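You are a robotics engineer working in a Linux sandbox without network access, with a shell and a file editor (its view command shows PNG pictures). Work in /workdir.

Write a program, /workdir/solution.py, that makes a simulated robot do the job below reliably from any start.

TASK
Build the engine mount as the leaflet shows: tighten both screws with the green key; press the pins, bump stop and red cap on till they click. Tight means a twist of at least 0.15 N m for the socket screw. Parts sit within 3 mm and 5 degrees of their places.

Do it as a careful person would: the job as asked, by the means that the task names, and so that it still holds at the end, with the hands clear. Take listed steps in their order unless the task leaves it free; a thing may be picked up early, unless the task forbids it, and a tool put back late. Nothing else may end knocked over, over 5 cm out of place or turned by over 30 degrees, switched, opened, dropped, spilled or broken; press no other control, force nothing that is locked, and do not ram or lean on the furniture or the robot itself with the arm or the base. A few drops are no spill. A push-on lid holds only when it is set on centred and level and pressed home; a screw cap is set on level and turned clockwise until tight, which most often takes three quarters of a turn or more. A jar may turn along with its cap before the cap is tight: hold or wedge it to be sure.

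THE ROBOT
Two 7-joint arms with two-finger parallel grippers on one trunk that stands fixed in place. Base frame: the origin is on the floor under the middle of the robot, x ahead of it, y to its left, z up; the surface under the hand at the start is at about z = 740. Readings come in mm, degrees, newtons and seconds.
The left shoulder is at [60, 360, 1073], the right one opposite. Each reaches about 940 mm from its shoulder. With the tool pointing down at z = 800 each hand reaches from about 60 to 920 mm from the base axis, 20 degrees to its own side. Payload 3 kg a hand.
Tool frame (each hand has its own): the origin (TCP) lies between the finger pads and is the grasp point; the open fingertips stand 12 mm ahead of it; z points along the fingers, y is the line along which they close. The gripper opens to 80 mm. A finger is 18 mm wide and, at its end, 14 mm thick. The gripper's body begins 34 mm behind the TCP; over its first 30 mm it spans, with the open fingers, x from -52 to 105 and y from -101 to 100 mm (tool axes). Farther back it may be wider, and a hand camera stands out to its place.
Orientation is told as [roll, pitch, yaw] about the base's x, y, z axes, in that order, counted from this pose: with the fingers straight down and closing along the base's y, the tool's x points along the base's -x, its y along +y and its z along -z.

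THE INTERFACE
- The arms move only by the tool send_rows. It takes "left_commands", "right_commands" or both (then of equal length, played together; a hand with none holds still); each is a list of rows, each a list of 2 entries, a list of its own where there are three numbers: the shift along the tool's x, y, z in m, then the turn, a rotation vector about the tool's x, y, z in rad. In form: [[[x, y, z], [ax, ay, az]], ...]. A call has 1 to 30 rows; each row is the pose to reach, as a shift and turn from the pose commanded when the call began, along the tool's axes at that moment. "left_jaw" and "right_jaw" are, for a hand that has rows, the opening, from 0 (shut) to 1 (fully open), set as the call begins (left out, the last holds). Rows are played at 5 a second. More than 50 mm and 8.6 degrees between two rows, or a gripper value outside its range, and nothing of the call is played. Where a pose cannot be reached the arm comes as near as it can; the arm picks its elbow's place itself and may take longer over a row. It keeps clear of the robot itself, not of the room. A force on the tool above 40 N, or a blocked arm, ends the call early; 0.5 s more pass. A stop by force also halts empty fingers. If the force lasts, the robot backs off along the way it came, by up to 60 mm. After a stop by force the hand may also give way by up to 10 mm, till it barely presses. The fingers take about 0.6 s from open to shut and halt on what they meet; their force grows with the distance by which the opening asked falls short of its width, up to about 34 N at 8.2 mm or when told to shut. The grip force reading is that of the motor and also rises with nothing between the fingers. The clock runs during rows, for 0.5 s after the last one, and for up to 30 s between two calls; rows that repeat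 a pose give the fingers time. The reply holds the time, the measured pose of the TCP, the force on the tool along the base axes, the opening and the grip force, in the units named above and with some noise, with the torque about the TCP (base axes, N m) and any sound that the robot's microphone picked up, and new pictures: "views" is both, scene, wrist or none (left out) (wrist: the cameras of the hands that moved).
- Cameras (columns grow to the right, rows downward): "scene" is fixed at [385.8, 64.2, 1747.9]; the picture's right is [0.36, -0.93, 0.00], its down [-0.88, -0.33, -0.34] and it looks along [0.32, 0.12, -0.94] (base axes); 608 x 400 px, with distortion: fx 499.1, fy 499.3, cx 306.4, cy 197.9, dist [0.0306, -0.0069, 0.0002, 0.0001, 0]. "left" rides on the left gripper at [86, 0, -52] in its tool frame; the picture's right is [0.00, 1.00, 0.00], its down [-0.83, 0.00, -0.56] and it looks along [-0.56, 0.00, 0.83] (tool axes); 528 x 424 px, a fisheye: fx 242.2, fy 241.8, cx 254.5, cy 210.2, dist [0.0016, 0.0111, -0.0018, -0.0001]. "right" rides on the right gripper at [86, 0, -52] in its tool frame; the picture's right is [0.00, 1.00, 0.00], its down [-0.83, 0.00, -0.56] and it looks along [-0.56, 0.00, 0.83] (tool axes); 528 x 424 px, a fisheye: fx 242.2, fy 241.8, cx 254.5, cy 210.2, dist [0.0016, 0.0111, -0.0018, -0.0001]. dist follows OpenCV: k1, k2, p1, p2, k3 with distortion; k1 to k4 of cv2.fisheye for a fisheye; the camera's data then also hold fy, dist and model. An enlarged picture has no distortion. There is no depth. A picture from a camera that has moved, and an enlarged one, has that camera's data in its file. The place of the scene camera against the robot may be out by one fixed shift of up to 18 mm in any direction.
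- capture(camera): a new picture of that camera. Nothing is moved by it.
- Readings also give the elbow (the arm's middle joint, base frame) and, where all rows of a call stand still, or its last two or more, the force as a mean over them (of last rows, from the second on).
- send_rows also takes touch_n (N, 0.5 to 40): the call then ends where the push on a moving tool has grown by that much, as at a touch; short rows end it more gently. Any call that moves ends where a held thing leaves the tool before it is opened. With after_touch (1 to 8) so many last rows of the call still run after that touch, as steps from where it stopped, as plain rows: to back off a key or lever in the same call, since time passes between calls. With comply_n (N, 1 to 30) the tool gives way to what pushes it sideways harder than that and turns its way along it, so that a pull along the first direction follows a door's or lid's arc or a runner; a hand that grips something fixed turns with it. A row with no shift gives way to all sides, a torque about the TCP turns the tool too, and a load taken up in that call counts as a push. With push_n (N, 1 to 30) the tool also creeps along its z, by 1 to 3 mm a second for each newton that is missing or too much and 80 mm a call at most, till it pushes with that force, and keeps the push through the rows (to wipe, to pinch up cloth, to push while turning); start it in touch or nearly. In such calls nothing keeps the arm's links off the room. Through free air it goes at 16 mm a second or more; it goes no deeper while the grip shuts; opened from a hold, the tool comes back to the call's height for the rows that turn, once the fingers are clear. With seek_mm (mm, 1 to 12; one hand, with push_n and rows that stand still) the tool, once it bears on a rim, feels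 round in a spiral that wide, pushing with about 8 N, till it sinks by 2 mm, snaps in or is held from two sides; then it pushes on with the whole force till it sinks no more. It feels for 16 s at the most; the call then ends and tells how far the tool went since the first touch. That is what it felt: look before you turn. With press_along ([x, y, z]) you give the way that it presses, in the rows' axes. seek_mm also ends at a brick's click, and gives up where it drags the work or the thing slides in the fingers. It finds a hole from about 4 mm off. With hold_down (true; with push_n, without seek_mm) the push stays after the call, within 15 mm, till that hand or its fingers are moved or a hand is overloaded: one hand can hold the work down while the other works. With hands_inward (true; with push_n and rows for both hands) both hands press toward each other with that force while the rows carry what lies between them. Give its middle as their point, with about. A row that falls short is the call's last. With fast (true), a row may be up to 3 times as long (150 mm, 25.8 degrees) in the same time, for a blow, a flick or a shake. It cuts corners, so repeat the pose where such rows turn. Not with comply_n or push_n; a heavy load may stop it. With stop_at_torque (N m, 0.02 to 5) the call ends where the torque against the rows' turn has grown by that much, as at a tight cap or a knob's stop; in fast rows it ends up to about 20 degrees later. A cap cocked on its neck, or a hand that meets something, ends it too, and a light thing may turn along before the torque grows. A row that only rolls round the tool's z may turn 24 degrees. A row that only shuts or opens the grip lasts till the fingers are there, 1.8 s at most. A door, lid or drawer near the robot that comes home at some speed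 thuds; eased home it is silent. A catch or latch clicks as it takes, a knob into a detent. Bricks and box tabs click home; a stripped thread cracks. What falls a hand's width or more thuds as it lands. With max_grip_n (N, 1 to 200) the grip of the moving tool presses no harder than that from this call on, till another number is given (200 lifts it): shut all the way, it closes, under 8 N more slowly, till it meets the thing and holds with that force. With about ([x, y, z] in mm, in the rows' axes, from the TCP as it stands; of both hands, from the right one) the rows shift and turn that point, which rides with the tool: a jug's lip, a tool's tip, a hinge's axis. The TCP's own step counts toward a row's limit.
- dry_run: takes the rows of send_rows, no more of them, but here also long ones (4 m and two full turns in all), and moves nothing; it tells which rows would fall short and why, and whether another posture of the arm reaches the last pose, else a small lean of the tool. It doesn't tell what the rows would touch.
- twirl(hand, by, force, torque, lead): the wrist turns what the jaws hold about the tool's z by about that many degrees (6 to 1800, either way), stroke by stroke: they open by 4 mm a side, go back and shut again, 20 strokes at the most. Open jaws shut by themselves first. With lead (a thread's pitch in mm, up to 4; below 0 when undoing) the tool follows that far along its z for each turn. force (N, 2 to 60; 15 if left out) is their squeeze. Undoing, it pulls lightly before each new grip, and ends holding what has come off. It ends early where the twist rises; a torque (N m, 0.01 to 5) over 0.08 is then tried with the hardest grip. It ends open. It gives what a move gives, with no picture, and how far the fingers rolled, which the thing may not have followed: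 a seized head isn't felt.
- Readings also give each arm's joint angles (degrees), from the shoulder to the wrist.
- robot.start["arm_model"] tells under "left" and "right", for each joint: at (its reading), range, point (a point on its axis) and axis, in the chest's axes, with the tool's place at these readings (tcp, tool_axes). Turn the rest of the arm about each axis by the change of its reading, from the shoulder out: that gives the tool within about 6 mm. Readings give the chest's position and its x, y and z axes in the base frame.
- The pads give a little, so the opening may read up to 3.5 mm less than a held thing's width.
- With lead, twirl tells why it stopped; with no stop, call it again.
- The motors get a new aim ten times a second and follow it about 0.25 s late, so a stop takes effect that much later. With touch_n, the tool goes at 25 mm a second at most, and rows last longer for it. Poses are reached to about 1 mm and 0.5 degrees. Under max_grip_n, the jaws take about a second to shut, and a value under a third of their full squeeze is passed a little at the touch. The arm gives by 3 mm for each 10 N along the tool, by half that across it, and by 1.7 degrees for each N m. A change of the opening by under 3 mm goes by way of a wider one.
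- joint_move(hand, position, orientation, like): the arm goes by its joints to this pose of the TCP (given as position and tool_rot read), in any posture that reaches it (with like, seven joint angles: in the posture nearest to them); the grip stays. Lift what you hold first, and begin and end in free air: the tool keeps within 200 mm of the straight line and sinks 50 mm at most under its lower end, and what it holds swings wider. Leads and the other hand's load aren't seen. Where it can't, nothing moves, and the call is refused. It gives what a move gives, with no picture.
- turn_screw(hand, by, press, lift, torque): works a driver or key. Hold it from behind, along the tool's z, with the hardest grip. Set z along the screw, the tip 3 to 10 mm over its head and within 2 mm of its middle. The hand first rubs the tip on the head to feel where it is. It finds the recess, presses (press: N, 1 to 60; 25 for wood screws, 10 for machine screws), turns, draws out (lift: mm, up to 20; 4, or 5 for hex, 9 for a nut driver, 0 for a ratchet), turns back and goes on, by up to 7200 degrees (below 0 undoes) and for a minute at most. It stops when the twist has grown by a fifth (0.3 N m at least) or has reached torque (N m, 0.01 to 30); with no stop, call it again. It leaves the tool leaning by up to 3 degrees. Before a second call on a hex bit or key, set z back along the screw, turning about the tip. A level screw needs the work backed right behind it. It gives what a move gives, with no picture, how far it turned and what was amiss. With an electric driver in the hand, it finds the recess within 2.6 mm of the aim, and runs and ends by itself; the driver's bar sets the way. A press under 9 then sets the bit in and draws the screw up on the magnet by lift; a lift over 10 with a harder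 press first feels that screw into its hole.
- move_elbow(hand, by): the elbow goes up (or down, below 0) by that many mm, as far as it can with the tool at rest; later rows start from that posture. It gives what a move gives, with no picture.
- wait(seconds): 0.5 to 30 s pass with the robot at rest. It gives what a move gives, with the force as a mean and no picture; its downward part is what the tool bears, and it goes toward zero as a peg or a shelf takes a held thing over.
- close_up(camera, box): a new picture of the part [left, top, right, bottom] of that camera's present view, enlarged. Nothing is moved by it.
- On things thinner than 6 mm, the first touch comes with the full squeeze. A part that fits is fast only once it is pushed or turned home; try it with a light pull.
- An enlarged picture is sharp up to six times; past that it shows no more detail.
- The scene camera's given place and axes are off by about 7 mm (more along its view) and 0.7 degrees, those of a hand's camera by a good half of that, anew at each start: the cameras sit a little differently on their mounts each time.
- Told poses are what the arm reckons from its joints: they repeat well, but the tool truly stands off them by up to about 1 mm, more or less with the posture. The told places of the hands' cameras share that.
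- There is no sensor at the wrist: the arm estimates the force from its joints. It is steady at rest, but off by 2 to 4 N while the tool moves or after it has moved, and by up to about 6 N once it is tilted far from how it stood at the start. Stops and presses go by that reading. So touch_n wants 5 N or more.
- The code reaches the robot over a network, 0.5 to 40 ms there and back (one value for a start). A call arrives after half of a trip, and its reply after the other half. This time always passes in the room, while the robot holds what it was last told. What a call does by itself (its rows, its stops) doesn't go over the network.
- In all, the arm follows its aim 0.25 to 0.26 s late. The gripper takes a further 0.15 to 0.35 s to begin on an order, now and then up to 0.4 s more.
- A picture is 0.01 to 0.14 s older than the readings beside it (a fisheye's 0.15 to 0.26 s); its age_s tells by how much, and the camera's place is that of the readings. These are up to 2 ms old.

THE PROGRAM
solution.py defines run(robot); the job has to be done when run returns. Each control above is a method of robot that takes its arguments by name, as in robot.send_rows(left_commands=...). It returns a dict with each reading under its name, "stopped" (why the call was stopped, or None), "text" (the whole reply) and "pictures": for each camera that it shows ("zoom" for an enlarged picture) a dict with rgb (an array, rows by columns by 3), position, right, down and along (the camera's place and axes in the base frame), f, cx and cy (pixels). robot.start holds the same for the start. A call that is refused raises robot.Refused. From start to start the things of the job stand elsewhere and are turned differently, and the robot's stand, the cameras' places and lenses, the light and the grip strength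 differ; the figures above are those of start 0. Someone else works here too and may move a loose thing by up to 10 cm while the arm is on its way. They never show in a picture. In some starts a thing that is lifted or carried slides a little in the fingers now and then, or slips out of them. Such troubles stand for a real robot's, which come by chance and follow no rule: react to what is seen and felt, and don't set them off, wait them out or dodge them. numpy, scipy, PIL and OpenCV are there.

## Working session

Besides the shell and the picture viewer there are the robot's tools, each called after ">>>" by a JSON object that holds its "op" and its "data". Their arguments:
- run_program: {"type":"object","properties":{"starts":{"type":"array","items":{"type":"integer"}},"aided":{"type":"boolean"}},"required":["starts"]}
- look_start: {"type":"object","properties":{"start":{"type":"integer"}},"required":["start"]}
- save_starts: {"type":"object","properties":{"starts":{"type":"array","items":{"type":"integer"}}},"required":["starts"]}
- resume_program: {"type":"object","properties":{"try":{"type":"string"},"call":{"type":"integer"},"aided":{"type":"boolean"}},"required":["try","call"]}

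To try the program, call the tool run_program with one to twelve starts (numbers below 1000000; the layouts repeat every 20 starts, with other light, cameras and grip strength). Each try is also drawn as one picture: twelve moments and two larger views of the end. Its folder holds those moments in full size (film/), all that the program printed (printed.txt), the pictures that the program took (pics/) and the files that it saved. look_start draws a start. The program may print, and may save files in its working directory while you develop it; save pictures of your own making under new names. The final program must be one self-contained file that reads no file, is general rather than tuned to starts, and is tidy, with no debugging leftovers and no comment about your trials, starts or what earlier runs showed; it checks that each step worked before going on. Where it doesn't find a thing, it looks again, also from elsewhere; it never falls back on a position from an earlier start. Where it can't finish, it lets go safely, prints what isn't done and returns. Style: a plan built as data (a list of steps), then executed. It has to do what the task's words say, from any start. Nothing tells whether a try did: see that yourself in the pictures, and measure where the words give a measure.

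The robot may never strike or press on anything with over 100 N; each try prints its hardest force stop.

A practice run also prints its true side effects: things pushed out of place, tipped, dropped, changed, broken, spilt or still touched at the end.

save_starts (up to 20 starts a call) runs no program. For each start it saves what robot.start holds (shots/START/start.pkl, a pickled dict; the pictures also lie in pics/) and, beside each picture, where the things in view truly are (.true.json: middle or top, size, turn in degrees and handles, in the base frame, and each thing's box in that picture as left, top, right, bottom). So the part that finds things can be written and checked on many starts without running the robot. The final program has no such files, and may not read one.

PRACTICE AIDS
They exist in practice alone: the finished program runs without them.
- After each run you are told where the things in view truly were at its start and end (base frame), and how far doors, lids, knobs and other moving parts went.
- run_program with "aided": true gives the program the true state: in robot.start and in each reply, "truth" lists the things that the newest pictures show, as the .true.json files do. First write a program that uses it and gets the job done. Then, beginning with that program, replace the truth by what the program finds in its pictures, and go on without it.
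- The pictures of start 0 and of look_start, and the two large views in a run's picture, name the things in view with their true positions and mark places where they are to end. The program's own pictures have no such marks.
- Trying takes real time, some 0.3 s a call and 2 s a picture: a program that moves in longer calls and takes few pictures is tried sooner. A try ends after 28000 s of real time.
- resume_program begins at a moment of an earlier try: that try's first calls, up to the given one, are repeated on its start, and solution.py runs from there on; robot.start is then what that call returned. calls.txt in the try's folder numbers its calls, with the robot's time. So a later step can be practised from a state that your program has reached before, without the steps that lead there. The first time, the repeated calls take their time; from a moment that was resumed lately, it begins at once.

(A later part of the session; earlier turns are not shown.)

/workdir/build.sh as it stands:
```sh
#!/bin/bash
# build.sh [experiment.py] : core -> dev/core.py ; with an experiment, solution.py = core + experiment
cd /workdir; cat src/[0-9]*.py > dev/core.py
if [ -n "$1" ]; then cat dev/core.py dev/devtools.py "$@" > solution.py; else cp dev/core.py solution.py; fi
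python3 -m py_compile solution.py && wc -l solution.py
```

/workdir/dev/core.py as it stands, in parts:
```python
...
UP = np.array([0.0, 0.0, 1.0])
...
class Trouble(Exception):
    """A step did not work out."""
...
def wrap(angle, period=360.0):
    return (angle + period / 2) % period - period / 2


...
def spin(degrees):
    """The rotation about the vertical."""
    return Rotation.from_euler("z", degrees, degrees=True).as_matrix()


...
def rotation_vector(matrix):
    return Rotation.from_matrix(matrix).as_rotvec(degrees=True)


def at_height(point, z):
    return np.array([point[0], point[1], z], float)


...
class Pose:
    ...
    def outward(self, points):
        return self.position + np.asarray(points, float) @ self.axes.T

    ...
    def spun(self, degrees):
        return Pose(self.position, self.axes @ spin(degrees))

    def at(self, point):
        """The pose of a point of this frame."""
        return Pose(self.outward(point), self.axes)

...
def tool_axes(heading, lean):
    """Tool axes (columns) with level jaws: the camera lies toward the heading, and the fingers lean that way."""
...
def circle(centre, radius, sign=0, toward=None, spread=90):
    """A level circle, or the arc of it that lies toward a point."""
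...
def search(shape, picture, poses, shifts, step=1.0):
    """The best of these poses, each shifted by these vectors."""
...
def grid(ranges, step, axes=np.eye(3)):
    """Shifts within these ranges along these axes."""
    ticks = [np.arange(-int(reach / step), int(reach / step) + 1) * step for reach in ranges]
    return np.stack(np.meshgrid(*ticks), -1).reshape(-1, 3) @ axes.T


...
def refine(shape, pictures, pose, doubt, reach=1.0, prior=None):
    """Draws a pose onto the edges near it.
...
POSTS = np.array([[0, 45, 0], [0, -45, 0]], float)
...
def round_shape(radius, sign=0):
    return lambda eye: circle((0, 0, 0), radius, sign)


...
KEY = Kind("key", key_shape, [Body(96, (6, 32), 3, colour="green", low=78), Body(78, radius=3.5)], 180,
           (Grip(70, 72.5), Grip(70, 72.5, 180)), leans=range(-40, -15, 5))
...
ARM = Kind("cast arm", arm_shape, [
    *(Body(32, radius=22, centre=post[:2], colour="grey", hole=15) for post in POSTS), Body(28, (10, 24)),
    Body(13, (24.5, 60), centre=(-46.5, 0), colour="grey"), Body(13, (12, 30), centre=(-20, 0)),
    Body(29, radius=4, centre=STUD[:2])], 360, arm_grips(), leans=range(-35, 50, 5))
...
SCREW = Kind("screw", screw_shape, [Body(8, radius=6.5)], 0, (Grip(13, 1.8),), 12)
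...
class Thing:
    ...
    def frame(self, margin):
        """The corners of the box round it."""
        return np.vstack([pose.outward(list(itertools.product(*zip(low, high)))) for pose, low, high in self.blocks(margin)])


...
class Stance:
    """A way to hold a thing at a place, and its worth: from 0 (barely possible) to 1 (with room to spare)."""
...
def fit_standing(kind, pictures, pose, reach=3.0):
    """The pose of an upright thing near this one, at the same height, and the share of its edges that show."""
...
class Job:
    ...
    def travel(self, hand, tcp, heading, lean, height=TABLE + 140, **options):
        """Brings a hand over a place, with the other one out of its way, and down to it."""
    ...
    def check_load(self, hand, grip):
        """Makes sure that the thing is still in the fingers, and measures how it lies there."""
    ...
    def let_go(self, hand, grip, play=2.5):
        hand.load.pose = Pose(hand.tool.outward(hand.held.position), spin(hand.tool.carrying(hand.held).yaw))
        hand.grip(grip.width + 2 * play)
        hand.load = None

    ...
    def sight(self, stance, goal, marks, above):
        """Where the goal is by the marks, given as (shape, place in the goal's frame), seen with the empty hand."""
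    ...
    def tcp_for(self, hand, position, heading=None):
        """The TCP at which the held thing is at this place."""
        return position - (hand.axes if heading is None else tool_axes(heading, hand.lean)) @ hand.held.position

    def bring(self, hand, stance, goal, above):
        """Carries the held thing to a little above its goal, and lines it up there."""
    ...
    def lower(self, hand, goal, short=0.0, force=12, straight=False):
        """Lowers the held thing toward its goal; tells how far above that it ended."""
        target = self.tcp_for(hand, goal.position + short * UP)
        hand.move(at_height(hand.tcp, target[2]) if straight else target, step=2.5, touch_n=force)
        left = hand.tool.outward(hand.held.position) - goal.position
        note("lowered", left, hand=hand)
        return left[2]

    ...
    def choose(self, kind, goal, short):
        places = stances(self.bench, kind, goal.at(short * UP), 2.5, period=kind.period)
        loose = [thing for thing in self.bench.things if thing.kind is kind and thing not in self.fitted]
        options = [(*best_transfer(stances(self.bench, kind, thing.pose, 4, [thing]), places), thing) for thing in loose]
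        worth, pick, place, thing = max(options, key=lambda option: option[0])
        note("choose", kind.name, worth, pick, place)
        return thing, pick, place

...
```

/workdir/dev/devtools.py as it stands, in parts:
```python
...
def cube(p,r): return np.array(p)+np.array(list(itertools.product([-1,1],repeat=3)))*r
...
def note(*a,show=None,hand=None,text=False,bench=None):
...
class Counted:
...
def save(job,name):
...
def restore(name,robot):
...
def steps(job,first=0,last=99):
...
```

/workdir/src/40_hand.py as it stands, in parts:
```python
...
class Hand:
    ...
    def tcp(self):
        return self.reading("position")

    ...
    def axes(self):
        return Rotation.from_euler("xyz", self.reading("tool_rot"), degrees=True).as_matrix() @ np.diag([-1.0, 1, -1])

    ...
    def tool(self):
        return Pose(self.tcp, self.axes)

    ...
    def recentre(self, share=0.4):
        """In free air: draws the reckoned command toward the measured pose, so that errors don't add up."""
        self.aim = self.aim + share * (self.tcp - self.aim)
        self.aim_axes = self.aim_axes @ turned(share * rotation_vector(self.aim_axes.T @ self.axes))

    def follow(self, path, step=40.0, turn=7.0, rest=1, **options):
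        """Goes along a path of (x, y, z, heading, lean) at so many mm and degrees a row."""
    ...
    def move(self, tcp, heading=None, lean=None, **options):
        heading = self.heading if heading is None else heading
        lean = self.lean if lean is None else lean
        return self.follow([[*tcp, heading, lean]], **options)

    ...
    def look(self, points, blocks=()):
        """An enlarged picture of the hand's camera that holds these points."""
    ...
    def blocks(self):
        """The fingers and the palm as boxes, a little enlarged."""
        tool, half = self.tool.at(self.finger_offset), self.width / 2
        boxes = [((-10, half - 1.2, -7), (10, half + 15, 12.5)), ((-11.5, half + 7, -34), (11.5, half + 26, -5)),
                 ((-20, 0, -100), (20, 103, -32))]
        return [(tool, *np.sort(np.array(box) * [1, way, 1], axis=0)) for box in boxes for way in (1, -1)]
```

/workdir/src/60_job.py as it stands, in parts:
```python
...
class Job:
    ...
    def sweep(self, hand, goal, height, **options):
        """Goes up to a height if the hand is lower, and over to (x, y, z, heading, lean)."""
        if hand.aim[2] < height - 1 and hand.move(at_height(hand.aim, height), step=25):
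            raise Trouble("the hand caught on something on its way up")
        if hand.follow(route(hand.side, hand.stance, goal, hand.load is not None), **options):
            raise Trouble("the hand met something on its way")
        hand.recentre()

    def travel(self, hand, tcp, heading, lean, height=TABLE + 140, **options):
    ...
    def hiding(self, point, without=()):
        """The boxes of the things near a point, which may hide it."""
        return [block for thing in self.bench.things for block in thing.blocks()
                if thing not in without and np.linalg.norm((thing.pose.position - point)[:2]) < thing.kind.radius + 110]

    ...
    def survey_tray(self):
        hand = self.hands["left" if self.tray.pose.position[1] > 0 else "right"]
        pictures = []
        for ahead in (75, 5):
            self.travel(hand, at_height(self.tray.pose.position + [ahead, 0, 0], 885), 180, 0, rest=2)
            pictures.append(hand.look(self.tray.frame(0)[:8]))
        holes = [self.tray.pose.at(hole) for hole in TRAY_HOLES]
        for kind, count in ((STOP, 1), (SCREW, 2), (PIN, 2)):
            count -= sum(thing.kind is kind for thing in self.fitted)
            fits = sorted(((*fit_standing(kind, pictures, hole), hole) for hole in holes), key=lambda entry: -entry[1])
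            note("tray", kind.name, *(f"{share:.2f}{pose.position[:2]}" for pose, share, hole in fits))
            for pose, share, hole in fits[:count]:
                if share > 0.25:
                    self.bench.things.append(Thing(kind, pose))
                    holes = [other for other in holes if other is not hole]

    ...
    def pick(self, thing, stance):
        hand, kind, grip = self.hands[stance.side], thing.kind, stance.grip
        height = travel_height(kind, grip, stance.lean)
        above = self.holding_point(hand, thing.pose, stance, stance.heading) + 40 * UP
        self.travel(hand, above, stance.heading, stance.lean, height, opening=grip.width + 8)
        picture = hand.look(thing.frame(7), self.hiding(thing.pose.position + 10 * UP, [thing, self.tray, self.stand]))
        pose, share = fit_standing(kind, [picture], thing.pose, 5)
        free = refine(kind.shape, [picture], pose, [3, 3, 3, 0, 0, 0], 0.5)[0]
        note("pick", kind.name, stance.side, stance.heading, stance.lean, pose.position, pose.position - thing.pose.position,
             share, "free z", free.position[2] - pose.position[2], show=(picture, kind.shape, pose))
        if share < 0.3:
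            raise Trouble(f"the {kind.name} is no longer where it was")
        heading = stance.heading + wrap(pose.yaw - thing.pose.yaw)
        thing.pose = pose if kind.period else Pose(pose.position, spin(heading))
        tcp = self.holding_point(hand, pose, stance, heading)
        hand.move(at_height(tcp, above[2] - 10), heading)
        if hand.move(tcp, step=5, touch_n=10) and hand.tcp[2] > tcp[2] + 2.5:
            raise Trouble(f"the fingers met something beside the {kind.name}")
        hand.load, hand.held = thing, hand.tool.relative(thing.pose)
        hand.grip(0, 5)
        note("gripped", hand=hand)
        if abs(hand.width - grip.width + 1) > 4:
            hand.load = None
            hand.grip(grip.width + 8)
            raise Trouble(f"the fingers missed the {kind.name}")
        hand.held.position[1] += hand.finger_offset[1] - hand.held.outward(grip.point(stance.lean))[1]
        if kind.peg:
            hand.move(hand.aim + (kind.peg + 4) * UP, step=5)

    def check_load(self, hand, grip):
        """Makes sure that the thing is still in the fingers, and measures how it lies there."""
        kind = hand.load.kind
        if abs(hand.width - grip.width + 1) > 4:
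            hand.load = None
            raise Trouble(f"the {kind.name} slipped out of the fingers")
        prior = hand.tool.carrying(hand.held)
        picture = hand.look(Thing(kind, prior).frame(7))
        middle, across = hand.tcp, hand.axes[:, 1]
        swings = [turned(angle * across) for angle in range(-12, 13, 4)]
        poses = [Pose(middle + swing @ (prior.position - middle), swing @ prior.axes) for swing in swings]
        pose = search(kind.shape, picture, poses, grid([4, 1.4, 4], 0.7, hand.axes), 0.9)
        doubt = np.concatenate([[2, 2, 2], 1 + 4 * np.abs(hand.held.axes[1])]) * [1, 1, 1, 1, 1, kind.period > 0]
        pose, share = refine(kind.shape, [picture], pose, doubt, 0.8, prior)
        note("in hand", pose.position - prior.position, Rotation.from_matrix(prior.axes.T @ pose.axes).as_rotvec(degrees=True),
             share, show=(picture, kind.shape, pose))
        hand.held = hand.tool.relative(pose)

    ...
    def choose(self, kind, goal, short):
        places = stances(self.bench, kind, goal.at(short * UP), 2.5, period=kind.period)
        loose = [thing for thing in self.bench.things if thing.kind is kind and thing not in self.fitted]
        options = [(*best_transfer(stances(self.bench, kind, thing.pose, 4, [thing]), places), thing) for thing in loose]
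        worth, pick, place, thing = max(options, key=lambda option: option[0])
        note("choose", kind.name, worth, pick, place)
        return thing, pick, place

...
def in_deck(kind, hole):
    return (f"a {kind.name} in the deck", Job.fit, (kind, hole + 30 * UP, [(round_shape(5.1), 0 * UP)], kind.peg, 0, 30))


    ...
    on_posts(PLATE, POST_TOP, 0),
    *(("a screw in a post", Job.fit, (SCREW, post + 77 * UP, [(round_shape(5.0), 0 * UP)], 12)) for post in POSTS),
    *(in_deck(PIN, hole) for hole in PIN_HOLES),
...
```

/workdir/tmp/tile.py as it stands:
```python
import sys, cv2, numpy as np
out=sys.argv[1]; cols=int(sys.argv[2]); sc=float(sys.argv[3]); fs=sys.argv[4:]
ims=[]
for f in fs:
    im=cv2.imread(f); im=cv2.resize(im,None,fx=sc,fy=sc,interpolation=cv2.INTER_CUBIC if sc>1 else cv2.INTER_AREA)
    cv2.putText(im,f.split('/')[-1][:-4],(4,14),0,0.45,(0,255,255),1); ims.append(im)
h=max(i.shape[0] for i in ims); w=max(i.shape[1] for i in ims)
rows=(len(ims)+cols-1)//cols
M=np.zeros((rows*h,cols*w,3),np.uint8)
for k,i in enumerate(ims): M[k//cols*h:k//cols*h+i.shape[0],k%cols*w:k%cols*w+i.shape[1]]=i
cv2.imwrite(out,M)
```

View /workdir/tmp/a.png

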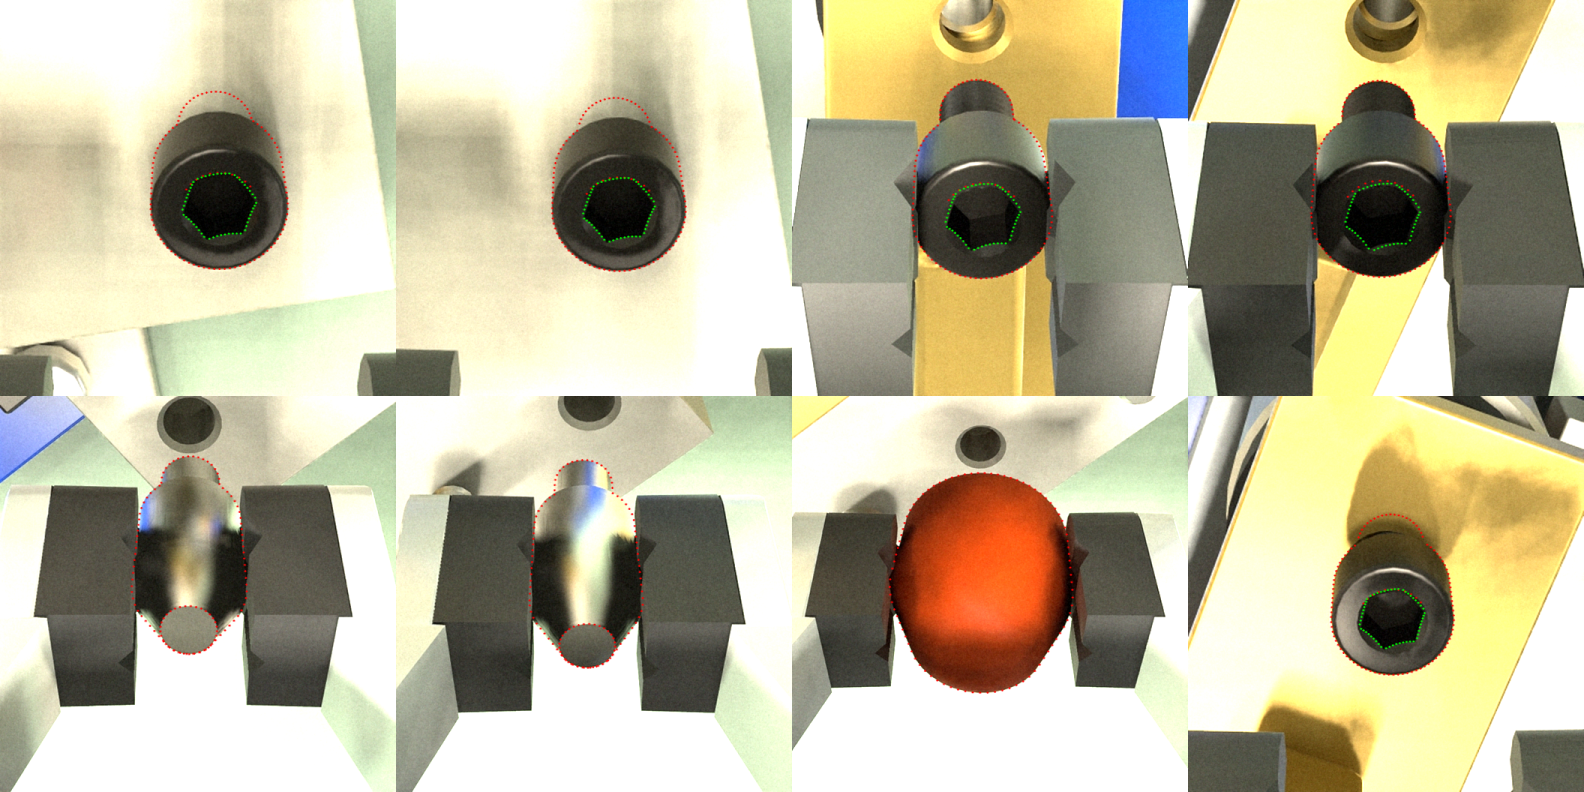

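```bash
cd /workdir && python3 - <<'E'
p='src/60_job.py'; s=open(p).read()
s=s.replace("for block in thing.blocks()\n","for block in thing.blocks(-0.5)\n")
s=s.replace("self.hiding(thing.pose.position + 10 * UP, [thing, self.tray, self.stand])","self.hiding(thing.pose.position, [thing])")
s=s.replace("            pictures.append(hand.look(self.tray.frame(0)[:8]))","            pictures.append(hand.look(self.tray.frame(0)[:8], self.tray.blocks(-0.5)))")
s=s.replace("doubt = np.concatenate([[2, 2, 2], 1 + 4 * np.abs(hand.held.axes[1])]) * [1, 1, 1, 1, 1, kind.period > 0]","doubt = np.concatenate([[2, 2, 2], 0.5 + 3 * np.abs(hand.held.axes[1])]) * [1, 1, 1, 1, 1, kind.period > 0]")
s=s.replace("(round_shape(5.1), 0 * UP)","(hole_shape, 0 * UP)").replace("(round_shape(5.0), 0 * UP)","(hole_shape, 0 * UP)")
s=s.replace('''        worth, pick, place, thing = max(options, key=lambda option: option[0])
''','''        worth, pick, place, thing = max(options, key=lambda option: option[0] + 2 * (option[0] > 0.3) * (np.hypot(*(option[3].pose.position - self.fixture.pose.position)[:2]) < 110))
''')
open(p,'w').write(s)
E
cat > dev/e11.py <<'E'
def run(robot):
    job=Job(Counted(robot)); steps(job,0,9)
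E
./build.sh dev/e11.py
```

```text
1301 solution.py
```

>>> {"op": "run_program", "data": {"starts": [2]}}

```text
start 2: the program ran to its end; ended at 490 s after 277 calls; force stops 0; side effects: none; picture: runs/018_start2/film.png
truly, at the start (base frame, mm): rubber ring middle [733.0, -119.0, 745.0], turned -80.0 degrees; rubber ring middle [729.0, 18.0, 745.0], turned 64.0 degrees; rubber ring middle [635.0, 195.0, 745.0], turned 79.0 degrees; rubber ring middle [662.0, 120.0, 745.0], turned -23.0 degrees; mount bush middle [767.0, 94.0, 756.0], turned -23.0 degrees; mount bush middle [821.0, 84.0, 756.0], turned -60.0 degrees; cast mount arm middle [624.0, -91.0, 756.0], turned 177.0 degrees; ribbed top plate middle [684.0, -268.0, 748.0], turned -176.0 degrees; socket screw middle [714.0, -341.0, 754.0], turned -90.0 degrees; socket screw middle [714.0, -385.0, 754.0], turned -90.0 degrees; locating pin middle [714.0, -429.0, 761.0], turned -90.0 degrees; locating pin middle [762.0, -385.0, 761.0], turned -90.0 degrees; orange bump stop middle [762.0, -341.0, 761.0], turned -90.0 degrees; red thread cap middle [809.0, -550.0, 750.0], turned -139.0 degrees; green plug middle [770.0, 283.0, 763.0], turned 90.0 degrees; green plug middle [770.0, 337.0, 763.0], turned 90.0 degrees
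truly, at the end (base frame, mm): rubber ring middle [818.0, -114.0, 765.0], turned -83.0 degrees; rubber ring middle [819.0, -204.0, 807.0], turned -116.0 degrees; rubber ring middle [818.0, -204.0, 765.0], turned 9.0 degrees; rubber ring middle [819.0, -114.0, 807.0], turned 177.0 degrees; mount bush middle [818.0, -114.0, 786.0], turned -83.0 degrees; mount bush middle [818.0, -204.0, 786.0], turned -150.0 degrees; cast mount arm middle [794.0, -159.0, 786.0], turned -90.0 degrees; ribbed top plate middle [819.0, -160.0, 821.0], turned -90.0 degrees; socket screw middle [714.0, -341.0, 754.0], turned -90.0 degrees; socket screw middle [714.0, -385.0, 754.0], turned -90.0 degrees; locating pin middle [714.0, -429.0, 761.0], turned -90.0 degrees; locating pin middle [762.0, -385.0, 761.0], turned -90.0 degrees; orange bump stop middle [762.0, -341.0, 761.0], turned -90.0 degrees; red thread cap middle [809.0, -550.0, 750.0], turned -139.0 degrees; mount foot middle [818.0, -159.0, 782.0], turned -90.0 degrees; green t-handle key middle [858.0, -380.0, 792.0], turned -90.0 degrees
```

```bash
cd /workdir && R=runs/018_start2; grep -v "gripped\|found\|tray" $R/log.txt | sed 's/M=.*q=\[[^]]*\]//' | cut -c1-170
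```

```text
[0] == STEP 0 finding the parts
[26] camera 24 [-1.83 -1.6   0.57  0.1   0.04 -0.11 -0.05 -0.46 -0.03] 0.20
[28] fingers [ 0.    0.28 -0.  ] 0.50 #1
[42] camera 23 [ 1.26  0.62 -4.33 -0.13 -0.02 -0.15  0.36 -0.14  0.19] 0.19
[44] fingers [ 0.   -0.36 -0.  ] 0.50 #2
[50] clutter
[50] == STEP 1 a ring on a post
[50] choose ring 1.40 <r c150 t20 w40 tip2 turn0 1.00> <r c340 t20 w40 tip2 turn0 1.00>
[55] sight [ 818.4  -115.55  812.61] [-0.05 -1.08  0.61] 0.87 #4
[60] pick ring right 150.00 20 [ 732.31 -118.96  740.  ] [-0.45  0.25 -0.  ] 0.44 free z -1.75 #5
[62] TROUBLE the fingers met something beside the ring
[81] clutter
[81] choose ring 1.40 <r c340 t20 w40 tip2 turn0 1.00> <r c340 t20 w40 tip2 turn0 1.00>
[86] sight [ 818.49 -115.13  812.18] [ 0.04 -0.67  0.18] 0.91 #7
[90] pick ring right 340.00 20 [ 732.99 -119.85  740.  ] [ 0.77 -0.23 -0.  ] 0.41 free z -1.77 #8
[97] in hand [-0.49  0.27 -0.99] [-0.02 -1.45  0.  ] 0.68 #9
[100] lowered [ 0.87 -0.4  47.33] | p=[ 820.3 -115.6  824.6] F=[0.3 0.5 0.2]  stopped in row 8 (right hand): the force on the tool changed by as much
[101] lowered [ 0.47  0.2  44.13] | p=[ 819.9 -115.   821.4] F=[ 0.7 -1.1 -0.5]  stopped in row 7 (right hand): the force on the tool changed by as much
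[104] placed [ 3.05  1.41 -0.  ] 0.07 #10
[104] == STEP 2 a ring on a post
[104] choose ring 1.40 <r c360 t20 w40 tip2 turn0 1.00> <r c290 t20 w40 tip2 turn0 1.00>
[110] sight [ 818.14 -204.96  812.08] [-0.31 -0.49  0.08] 0.88 #11
[114] pick ring right 360.00 20 [635.98 194.01 740.  ] [ 0.25 -1.   -0.  ] 0.44 free z -1.74 #12
[121] in hand [-0.06  0.55 -1.41] [ 0.07 -1.47 -0.  ] 0.70 #13
[124] lowered [-0.37  0.35  4.82] | p=[ 818.3 -205.7  782.1] F=[ 0.3 -0.5  0.8]  
[127] placed [ 0.16 -0.11 -0.  ] 0.57 #14
[127] == STEP 3 a bush on a post
[127] choose bush 1.37 <r c380 t25 w28 tip14 turn0 1.00> <r c320 t25 w28 tip14 turn0 1.00>
[133] sight [ 817.99 -114.97  810.74] [-0.46 -0.5  -1.26] 0.71 #15
[137] pick bush right 380.00 25 [767.26  93.64 740.  ] [ 1.25 -0.51 -0.  ] 0.72 free z -0.38 #16
[144] in hand [ 0.04 -0.03 -0.48] [-0.13 -0.28 -0.  ] 0.76 #17
[147] lowered [ 0.45 -0.01  0.58] | p=[ 818.7 -115.   798.3] F=[-0.2 -0.2  4.2]  
[150] placed [0.01 0.14 0.  ] 0.67 #18
[150] == STEP 4 a bush on a post
[150] choose bush 0.47 <r c390 t40 w28 tip14 turn0 0.33> <r c300 t40 w28 tip14 turn0 1.00>
[156] sight [ 817.86 -205.06  810.6 ] [-0.6  -0.59 -1.4 ] 0.97 #19
[160] pick bush right 390.00 40 [822.02  84.04 740.  ] [ 1.78 -0.74 -0.  ] 0.91 free z -0.76 #20
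[167] in hand [-3.27  5.6  -2.03] [-0.15 10.18  0.  ] 0.36 #21
[170] lowered [-0.07  0.36 41.39] | p=[ 818.7 -205.5  841.2] F=[1.  0.9 0.9]  stopped in row 5 (right hand): the force on the tool changed by as much
[171] felt | p=[ 818.2 -204.4  797.7] F=[-0.1  0.9  2.6]  the right tool went since the : [-0.9, 1.1, -43.2] stopped in row 3 (right hand): it sank and bears again, or is
[172] lowered [-0.73  1.79 -1.41] | p=[ 818.1 -204.1  798.4] F=[0.7 1.5 1.4]  
[175] placed [ 0.32 -0.68  0.  ] 0.95 #22
[175] == STEP 5 the cast arm
[175] choose cast arm 1.26 <r c171 t0 w20 tip15.5 turn270 1.00> <r c270 t0 w20 tip15.5 turn270 0.98>
[183] sight [ 818.19 -113.68  811.46] [-0.26  0.79 -0.54] 0.84 #23
[183] sight [ 818.29 -204.61  811.94] [-0.16 -0.14 -0.06] 0.85 #24
[187] pick cast arm right 170.67 0 [ 638.56 -182.2   740.  ] [ 0.27  0.05 -0.  ] 0.74 free z -0.42 #25
[194] in hand [ 0.4   0.15 -0.6 ] [ 0.03 -0.02 -0.04] 0.54 #26
[197] lowered [ 0.38 -0.36 -0.31] | p=[ 818.5 -159.6  797.1] F=[ 0.2 -1.1 -3.2]  
[200] placed [ 0.51 -0.62 -0.  ] 0.27 #27
[200] == STEP 6 a ring on a post
[200] choose ring 1.40 <r c120 t20 w40 tip2 turn0 1.00> <r c320 t20 w40 tip2 turn0 1.00>
[206] sight [ 817.96 -114.04  811.33] [-0.49  0.42 -0.67] 0.69 #28
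[211] pick ring right 120.00 20 [662.31 120.7  740.  ] [ 0.72  0.31 -0.  ] 0.54 free z -2.01 #29
[219] in hand [-0.7   0.54 -0.82] [-0.2  -1.28 -0.  ] 0.63 #30
[222] lowered [0.43 0.26 8.25] | p=[ 818.8 -113.8  826.9] F=[-0.2  1.1 -0.3]  stopped in row 7 (right hand): the force on the tool changed by as much
[223] felt | p=[ 818.8 -115.3  818. ] F=[-1.   0.3  1.1]  the right tool went since the : [-0.1, -1.3, -8.6] stopped in row 3 (right hand): it sank and bears again, or is
[224] lowered [ 0.5  -1.18 -0.55] | p=[ 818.9 -115.2  818.1] F=[0.  0.1 3.4]  
[227] placed [-0.03 -0.89 -0.  ] 0.52 #31
[227] == STEP 7 a ring on a post
[227] choose ring 1.40 <r c110 t20 w40 tip2 turn0 1.00> <r c290 t20 w40 tip2 turn0 1.00>
[233] sight [ 818.32 -204.69  812.11] [-0.14 -0.23  0.11] 0.86 #32
[238] pick ring right 110.00 20 [729.43  18.02 740.  ] [ 0.83 -0.34 -0.  ] 0.56 free z -1.61 #33
[246] in hand [-0.03  0.25 -0.71] [-0.12 -1.38  0.  ] 0.64 #34
[249] lowered [-0.24 -0.43 -0.42] | p=[ 818.2 -204.8  818.5] F=[-0.1  0.1  0.1]  
[252] placed [-0.33 -0.3  -0.  ] 0.64 #35
[252] == STEP 8 the plate
[252] choose plate 1.40 <r c274 t20 w40 tip7 turn0 1.00> <r c360 t20 w40 tip7 turn0 1.00>
[260] sight [ 818.59 -115.17  811.46] [ 0.14 -0.71 -0.54] 0.93 #36
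[260] sight [ 818.44 -205.28  811.06] [-0.01 -0.81 -0.94] 0.94 #37
[264] pick plate right 273.75 20 [ 683.6  -268.55  740.  ] [-0.51 -0.92 -0.  ] 0.57 free z -0.71 #38
[271] in hand [-0.51  0.23 -0.89] [-0.03 -0.74  0.78] 0.82 #39
[274] lowered [ 0.13 -0.09  0.25] | p=[ 818.8 -160.3  834. ] F=[ 0.   0.1 -1.9]  
[277] placed [ 0.03 -0.23 -0.  ] 0.67 #40
[277] == END
```

```bash
cd /workdir && R=runs/018_start2; python3 tmp/tile.py tmp/a.png 4 0.75 $R/v003* $R/v005* $R/v006* $R/v009* $R/v010* $R/v020* $R/v021* $R/film/*[0]1*.png 2>&1 | tail -1; ls $R/film; sed -n '58,64p' $R/calls.txt; grep -n "TROUBLE" -B3 -A9 $R/log.txt | cut -c1-200
```

```text
00_0s.png
01_18s.png
02_49s.png
03_72s.png
04_119s.png
05_159s.png
06_193s.png
07_244s.png
08_292s.png
09_342s.png
10_425s.png
11_490s.png
58 120.0 s send_rows
59 124.1 s send_rows
60 124.1 s close_up
61 125.1 s send_rows
62 127.2 s send_rows
63 129.2 s send_rows
64 132.5 s send_rows
19-[50] choose ring 1.40 <r c150 t20 w40 tip2 turn0 1.00> <r c340 t20 w40 tip2 turn0 1.00>
20-[55] sight [ 818.4  -115.55  812.61] [-0.05 -1.08  0.61] 0.87 #4
21-[60] pick ring right 150.00 20 [ 732.31 -118.96  740.  ] [-0.45  0.25 -0.  ] 0.44 free z -1.75 #5
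22:[62] TROUBLE the fingers met something beside the ring
23-[77] found cast arm 0.84[ 638.3  -182.25] 0.11[650.05 319.69]
24-[77] found plate 0.82[ 684.11 -267.63]
25-[77] found ring 0.71[728.6   18.36] 0.64[661.59 120.38] 0.61[635.73 195.  ] 0.58[ 732.22 -119.63] 0.07[529.58 619.63]
26-[77] found bush 0.35[766.01  94.14] 0.23[820.24  84.78] 0.15[755.58 639.03]
27-[77] found cap 0.71[ 808.88 -549.97]
28-[81] tray bump stop 0.62[ 762.66 -340.41] 0.10[ 762.82 -428.2 ] 0.09[ 713.32 -428.1 ] 0.09[ 762.8  -382.46] 0.08[ 713.47 -337.71] 0.06[ 713.41 -381.49]
29-[81] tray screw 0.56[ 714.63 -384.43] 0.45[ 714.71 -340.56] 0.13[ 763.02 -386.94] 0.09[ 714.88 -427.19] 0.01[ 762.85 -428.61]
30-[81] tray pin 0.50[ 762.71 -384.46] 0.42[ 714.84 -428.43] 0.02[ 760.19 -429.12]
31-[81] clutter
```

View /workdir/tmp/a.png

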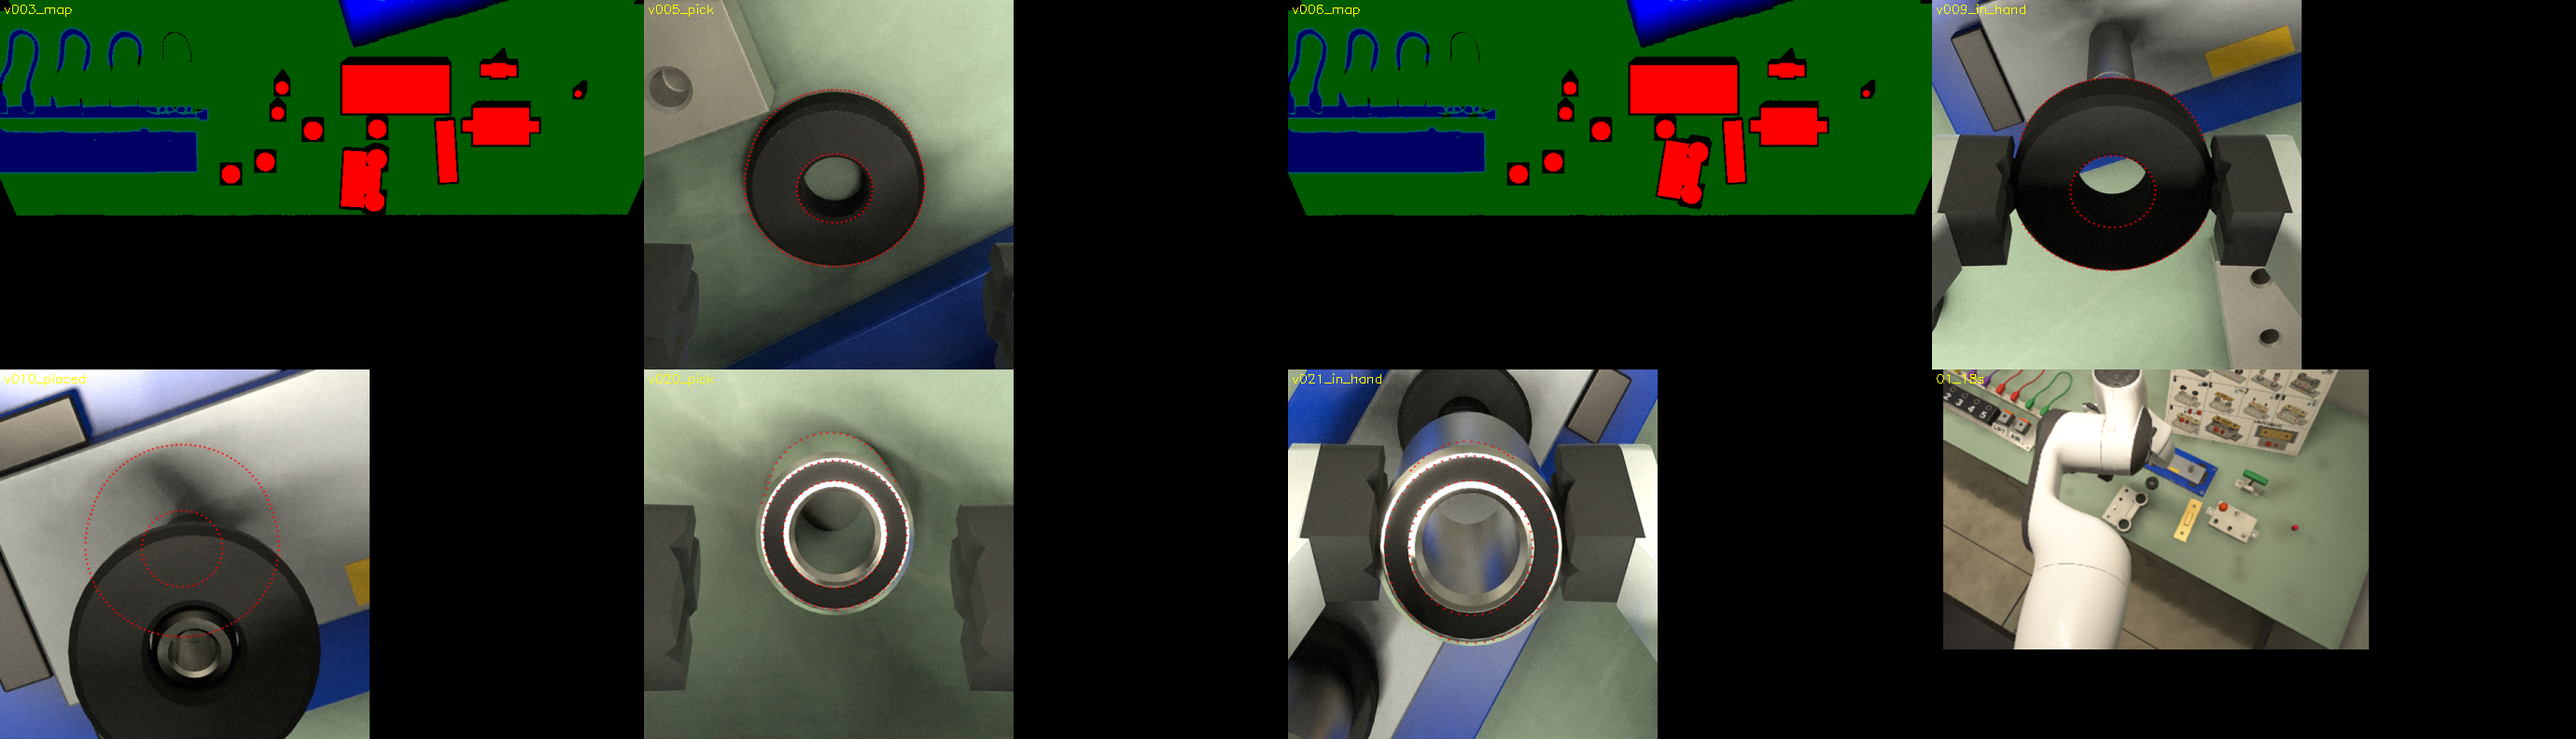

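```bash
cd /workdir
cat > dev/e12.py <<'E'
def bore_shape(eye): return circle((0,0,-5.7),3.55)
def about(job,h,point,headings,**kw):
    return h.follow([[*job.tcp_for(h,point,c),c,h.lean] for c in headings],**kw)
def run(robot):
    job=restore('/workdir/runs/018_start2/state9.pkl',Counted(robot))
    h=job.hands['right']
    for post in POSTS:
        goal=job.fixture.pose.at(post+77*UP)
        thing,pick,place=job.choose(SCREW,goal,0)
        place.heading=385
        goal=job.sight(place,goal,[(hole_shape,0*UP)],22)
        aside=(tool_axes(180,0)@h.camera_place)*[1,1,0]
        job.travel(h,at_height(goal.position+[-15,0,0]-aside*0.8,890),180,10)
        job.travel(h,at_height(goal.position-(tool_axes(385,20)@h.camera_place)*[1,1,0],880),385,20)
        p=h.look(cube(goal.position,10)); 
        hole,s1=refine(hole_shape,[p],search(hole_shape,p,[goal],grid([2,2,0],.2),.3),[2,2,0,0,0,0],.4)
        bore,s2=refine(bore_shape,[p],search(bore_shape,p,[hole],grid([1.6,1.6,0],.15),.25),[2,2,0,0,0,0],.3)
        note('bore',hole.position,s1,bore.position,s2,show=(p,bore_shape,bore))
        job.pick(thing,pick)
        job.bring(h,place,goal,15)
        job.lower(h,goal,8.5,8)
        goal=Pose(at_height(bore.position,goal.position[2]))
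        h.move(job.tcp_for(h,goal.position+8.5*UP))
        left=job.lower(h,goal,0,8)
        c=385
        for k in range(5):
            about(job,h,goal.position+(left-2)*UP,np.linspace(c,c-20,3)); c-=20
            z=h.tcp[2]; note('turned',c,h.tool.outward(h.held.position)-goal.position,hand=h)
            h.move(h.aim+6*UP,step=3,rest=2); note('pull',h.tcp[2]-z,hand=h); 
            if h.tcp[2]-z<1.5: h.move(h.aim-4*UP); break
            h.move(h.aim-6*UP,step=2)
        job.let_go(h,pick.grip); job.fitted.append(thing)
        h.move(h.aim+35*UP)
        p=h.look(cube(goal.position+12*UP,12),job.hiding(goal.position,[thing]))
        pose,share=fit_standing(SCREW,[p],goal.at(7*UP),2)
        hexa=search(socket_shape,p,[pose.spun(a) for a in range(-30,30,5)],grid([.3,.3,0],.15),.3); hexa,s2=refine(socket_shape,[p],hexa,[.3,.3,0,0,0,10],.4)
        note('screw',pose.position,share,hexa.yaw,s2,show=(p,socket_shape,hexa)); thing.pose=Pose(pose.position,hexa.axes)
    t=-20
    job.key.pose=Pose(job.key.pose.position,spin(wrap(job.key.pose.yaw,180)))
    st=Stance('right',t,KEY.grips[1],180+job.key.pose.yaw,1)
    job.pick(job.key,st)
    h.move(h.aim+30*UP,step=5)
    top=thing.pose.position+8*UP
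    job.travel(h,at_height(top,top[2]+87+12),250,t,950)
    job.check_load(h,st.grip)
    save(job,'key.pkl')
E
./build.sh dev/e12.py
```

```text
1345 solution.py
```

>>> {"op": "resume_program", "data": {"try": "018_start2", "call": 277}}

```text
start 2: the program crashed; ended at 533 s after 19 calls; force stops 0; side effects: none; picture: runs/019_start2/film.png
truly, at the start (base frame, mm): rubber ring middle [733.0, -119.0, 745.0], turned -80.0 degrees; rubber ring middle [729.0, 18.0, 745.0], turned 64.0 degrees; rubber ring middle [635.0, 195.0, 745.0], turned 79.0 degrees; rubber ring middle [662.0, 120.0, 745.0], turned -23.0 degrees; mount bush middle [767.0, 94.0, 756.0], turned -23.0 degrees; mount bush middle [821.0, 84.0, 756.0], turned -60.0 degrees; cast mount arm middle [624.0, -91.0, 756.0], turned 177.0 degrees; ribbed top plate middle [684.0, -268.0, 748.0], turned -176.0 degrees; socket screw middle [714.0, -341.0, 754.0], turned -90.0 degrees; socket screw middle [714.0, -385.0, 754.0], turned -90.0 degrees; locating pin middle [714.0, -429.0, 761.0], turned -90.0 degrees; locating pin middle [762.0, -385.0, 761.0], turned -90.0 degrees; orange bump stop middle [762.0, -341.0, 761.0], turned -90.0 degrees; red thread cap middle [809.0, -550.0, 750.0], turned -139.0 degrees; green plug middle [770.0, 283.0, 763.0], turned 90.0 degrees; green plug middle [770.0, 337.0, 763.0], turned 90.0 degrees
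truly, at the end (base frame, mm): rubber ring middle [818.0, -114.0, 765.0], turned -83.0 degrees; rubber ring middle [819.0, -204.0, 807.0], turned -116.0 degrees; rubber ring middle [818.0, -204.0, 765.0], turned 9.0 degrees; rubber ring middle [819.0, -114.0, 807.0], turned 177.0 degrees; mount bush middle [818.0, -114.0, 786.0], turned -83.0 degrees; mount bush middle [818.0, -204.0, 786.0], turned -150.0 degrees; cast mount arm middle [794.0, -159.0, 786.0], turned -90.0 degrees; ribbed top plate middle [819.0, -160.0, 821.0], turned -90.0 degrees; socket screw middle [714.0, -341.0, 754.0], turned -90.0 degrees; socket screw middle [714.0, -385.0, 754.0], turned -90.0 degrees; locating pin middle [714.0, -429.0, 761.0], turned -90.0 degrees; locating pin middle [762.0, -385.0, 761.0], turned -90.0 degrees; orange bump stop middle [762.0, -341.0, 761.0], turned -90.0 degrees; red thread cap middle [809.0, -550.0, 750.0], turned -139.0 degrees; green t-handle key middle [858.0, -380.0, 792.0], turned -90.0 degrees; mount foot middle [818.0, -159.0, 782.0], turned -90.0 degrees
Traceback (most recent call last):
  File "solution.py", line 1318, in run
    job.pick(thing,pick)
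    ~~~~~~~~^^^^^^^^^^^^
  File "solution.py", line 1073, in pick
    raise Trouble(f"the fingers missed the {kind.name}")
<run_path>.Trouble: the fingers missed the screw
```

```bash
cd /workdir && R=runs/019_start2; cut -c1-220 $R/log.txt; python3 tmp/tile.py tmp/a.png 3 0.75 $R/v*; grep tray runs/018_start2/log.txt | cut -c1-120
```

```text
[277] choose screw 1.26 <r c230 t20 w13 tip1.8 turn0 0.89> <r c90 t20 w13 tip1.8 turn0 1.00>
[283] sight [ 818.68 -114.75  816.48] [ 0.23 -0.29 -0.52] 0.71 #1
[289] bore [ 818.71 -114.95  816.48] 0.83 [ 818.51 -114.51  816.48] 0.72 #2
[292] pick screw right 230.00 20 [ 713.42 -341.    756.  ] [-1.29 -0.44 -0.  ] 0.80 free z -0.44 #3
[295] gripped | p=[ 696.8 -345.6  772.5] F=[-0.2 -0.7  0.4] M=[ 0.2  -0.06  0.09] w=0.0 q=[  7  47  -3  92 -14  56 -36] 
[45] found tray 0.80[ 738.46 -384.45] 0.45[679.67 617.65]
[50] tray bump stop 0.53[ 762.31 -340.73] 0.09[ 762.25 -428.64] 0.08[ 712.93 -337.23] 0.08[ 712.88 -381.72] 0.08[ 712.74
[50] tray screw 0.51[ 714.23 -384.83] 0.44[ 714.24 -340.79] 0.11[ 762.54 -387.37] 0.11[ 714.14 -427.54] 0.01[ 765.23 -42
[50] tray pin 0.43[ 762.32 -384.85] 0.42[ 714.27 -428.9 ] 0.02[ 765.55 -425.98]
[81] tray bump stop 0.62[ 762.66 -340.41] 0.10[ 762.82 -428.2 ] 0.09[ 713.32 -428.1 ] 0.09[ 762.8  -382.46] 0.08[ 713.47
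[81] tray screw 0.56[ 714.63 -384.43] 0.45[ 714.71 -340.56] 0.13[ 763.02 -386.94] 0.09[ 714.88 -427.19] 0.01[ 762.85 -42
[81] tray pin 0.50[ 762.71 -384.46] 0.42[ 714.84 -428.43] 0.02[ 760.19 -429.12]
```

View /workdir/tmp/a.png

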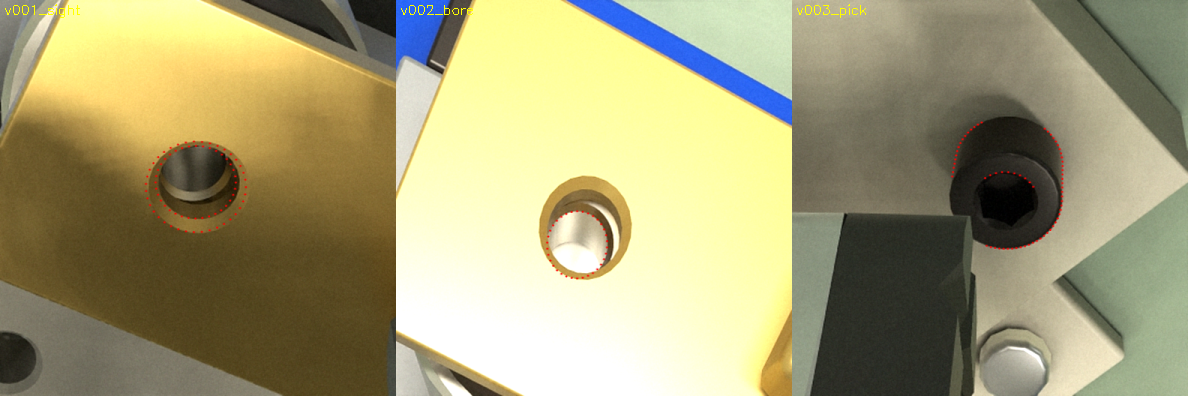

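```bash
cd /workdir && python3 - <<'E'
p='src/60_job.py'; s=open(p).read()
s=s.replace('''        hand.recentre()
''','''        if np.linalg.norm(hand.tcp - hand.aim) > 2.5:
            note("OFF AIM", goal, hand.tcp - hand.aim, rotation_vector(hand.axes @ hand.aim_axes.T), hand=hand, text=True)
        hand.recentre()
''')
open(p,'w').write(s)
E
./build.sh dev/e12.py
```

```text
1347 solution.py
```

>>> {"op": "resume_program", "data": {"try": "018_start2", "call": 277}}

```text
start 2: the program crashed; ended at 532 s after 19 calls; force stops 0; side effects: none; picture: runs/020_start2/film.png
truly, at the start (base frame, mm): rubber ring middle [733.0, -119.0, 745.0], turned -80.0 degrees; rubber ring middle [729.0, 18.0, 745.0], turned 64.0 degrees; rubber ring middle [635.0, 195.0, 745.0], turned 79.0 degrees; rubber ring middle [662.0, 120.0, 745.0], turned -23.0 degrees; mount bush middle [767.0, 94.0, 756.0], turned -23.0 degrees; mount bush middle [821.0, 84.0, 756.0], turned -60.0 degrees; cast mount arm middle [624.0, -91.0, 756.0], turned 177.0 degrees; ribbed top plate middle [684.0, -268.0, 748.0], turned -176.0 degrees; socket screw middle [714.0, -341.0, 754.0], turned -90.0 degrees; socket screw middle [714.0, -385.0, 754.0], turned -90.0 degrees; locating pin middle [714.0, -429.0, 761.0], turned -90.0 degrees; locating pin middle [762.0, -385.0, 761.0], turned -90.0 degrees; orange bump stop middle [762.0, -341.0, 761.0], turned -90.0 degrees; red thread cap middle [809.0, -550.0, 750.0], turned -139.0 degrees; green plug middle [770.0, 283.0, 763.0], turned 90.0 degrees; green plug middle [770.0, 337.0, 763.0], turned 90.0 degrees
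truly, at the end (base frame, mm): rubber ring middle [818.0, -114.0, 765.0], turned -83.0 degrees; rubber ring middle [819.0, -204.0, 807.0], turned -116.0 degrees; rubber ring middle [819.0, -114.0, 807.0], turned 177.0 degrees; cast mount arm middle [794.0, -159.0, 786.0], turned -90.0 degrees; ribbed top plate middle [819.0, -160.0, 821.0], turned -90.0 degrees; socket screw middle [714.0, -341.0, 754.0], turned -90.0 degrees; socket screw middle [714.0, -385.0, 754.0], turned -90.0 degrees; locating pin middle [714.0, -429.0, 761.0], turned -90.0 degrees; locating pin middle [762.0, -385.0, 761.0], turned -90.0 degrees; orange bump stop middle [762.0, -341.0, 761.0], turned -90.0 degrees; red thread cap middle [809.0, -550.0, 750.0], turned -139.0 degrees; green t-handle key middle [858.0, -380.0, 792.0], turned -90.0 degrees; mount foot middle [818.0, -159.0, 782.0], turned -90.0 degrees; engine mount leaflet middle [1054.0, -240.0, 873.0], turned -73.0 degrees; red plug middle [770.0, 447.0, 763.0], turned 90.0 degrees; red plug middle [770.0, 393.0, 763.0], turned 90.0 degrees
Traceback (most recent call last):
  File "solution.py", line 1320, in run
    job.pick(thing,pick)
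    ~~~~~~~~^^^^^^^^^^^^
  File "solution.py", line 1075, in pick
    raise Trouble(f"the fingers missed the {kind.name}")
<run_path>.Trouble: the fingers missed the screw
```

```bash
cd /workdir && R=runs/020_start2; cut -c1-600 $R/log.txt | head -20
```

```text
[277] choose screw 1.26 <r c230 t20 w13 tip1.8 turn0 0.89> <r c90 t20 w13 tip1.8 turn0 1.00>
[283] sight [ 818.76 -114.66  816.64] [ 0.31 -0.19 -0.36] 0.68 #1
[286] OFF AIM [np.float64(872.1591510929672), np.float64(-114.6599682031002), np.float64(890.0), 180, 10] [-74.86 -20.24  -1.4 ] [-0.  -0.   0.5] | p=[ 797.3 -134.9  888.6] F=[-0.7 -1.5 -1. ] M=[ 0.1  -0.05 -0.04] w=32.8 q=[14 73 10 26 -6 90 17] right hand out of reach, appro: row 9 (row 9: the arm is stretched; short by 38.0 mm and 0.0 degrees)
[288] OFF AIM [np.float64(762.1237349570753), np.float64(-141.06949647006184), np.float64(880.0), 385, 20] [-44.92 -12.53  -1.1 ] [-0.13  0.05  0.07] | p=[ 717.2 -153.6  878.9] F=[-0.3 -1.3 -0.3] M=[ 0.35 -0.09  0.19] w=32.8 q=[ -14   37   32  109  -36   22 -164] 
[289] bore [ 819.34 -116.83  816.64] 0.96 [ 819.13 -116.37  816.64] 0.69 #2
[290] OFF AIM [np.float64(714.9231289753627), np.float64(-340.7412553829486), 880.0, np.float64(230.0), 20] [-27.42  -7.46  -0.5 ] [0.27 0.02 0.13] | p=[ 687.5 -348.2  879.5] F=[-0.2  0.8  0.1] M=[-0.14  0.09  0.16] w=20.9 q=[  8  35  -4  96 -13  64 -38] 
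[292] pick screw right 230.00 20 [ 713.61 -341.4   756.  ] [-1.1  -0.84 -0.  ] 0.80 free z -0.20 #3
[295] gripped | p=[ 696.7 -346.1  771.4] F=[ 0.1 -0.8  0.2] M=[ 0.19 -0.04  0.11] w=0.0 q=[  7  47  -3  92 -14  56 -36] 
```

```bash
cd /workdir && python3 - <<'E'
p='src/60_job.py'; s=open(p).read()
s=s.replace('''        hand.recentre()
''','''        if "out of reach" not in hand.reply["text"]:
            hand.recentre()
        elif np.linalg.norm(hand.tcp - hand.aim) > 4:
            raise Trouble("the arm doesn't reach that far")
''')
open(p,'w').write(s)
p='dev/e12.py'; s=open(p).read()
s=s.replace("        job.travel(h,at_height(goal.position+[-15,0,0]-aside*0.8,890),180,10)\n","")
open(p,'w').write(s)
E
./build.sh dev/e12.py
```

```text
1349 solution.py
```

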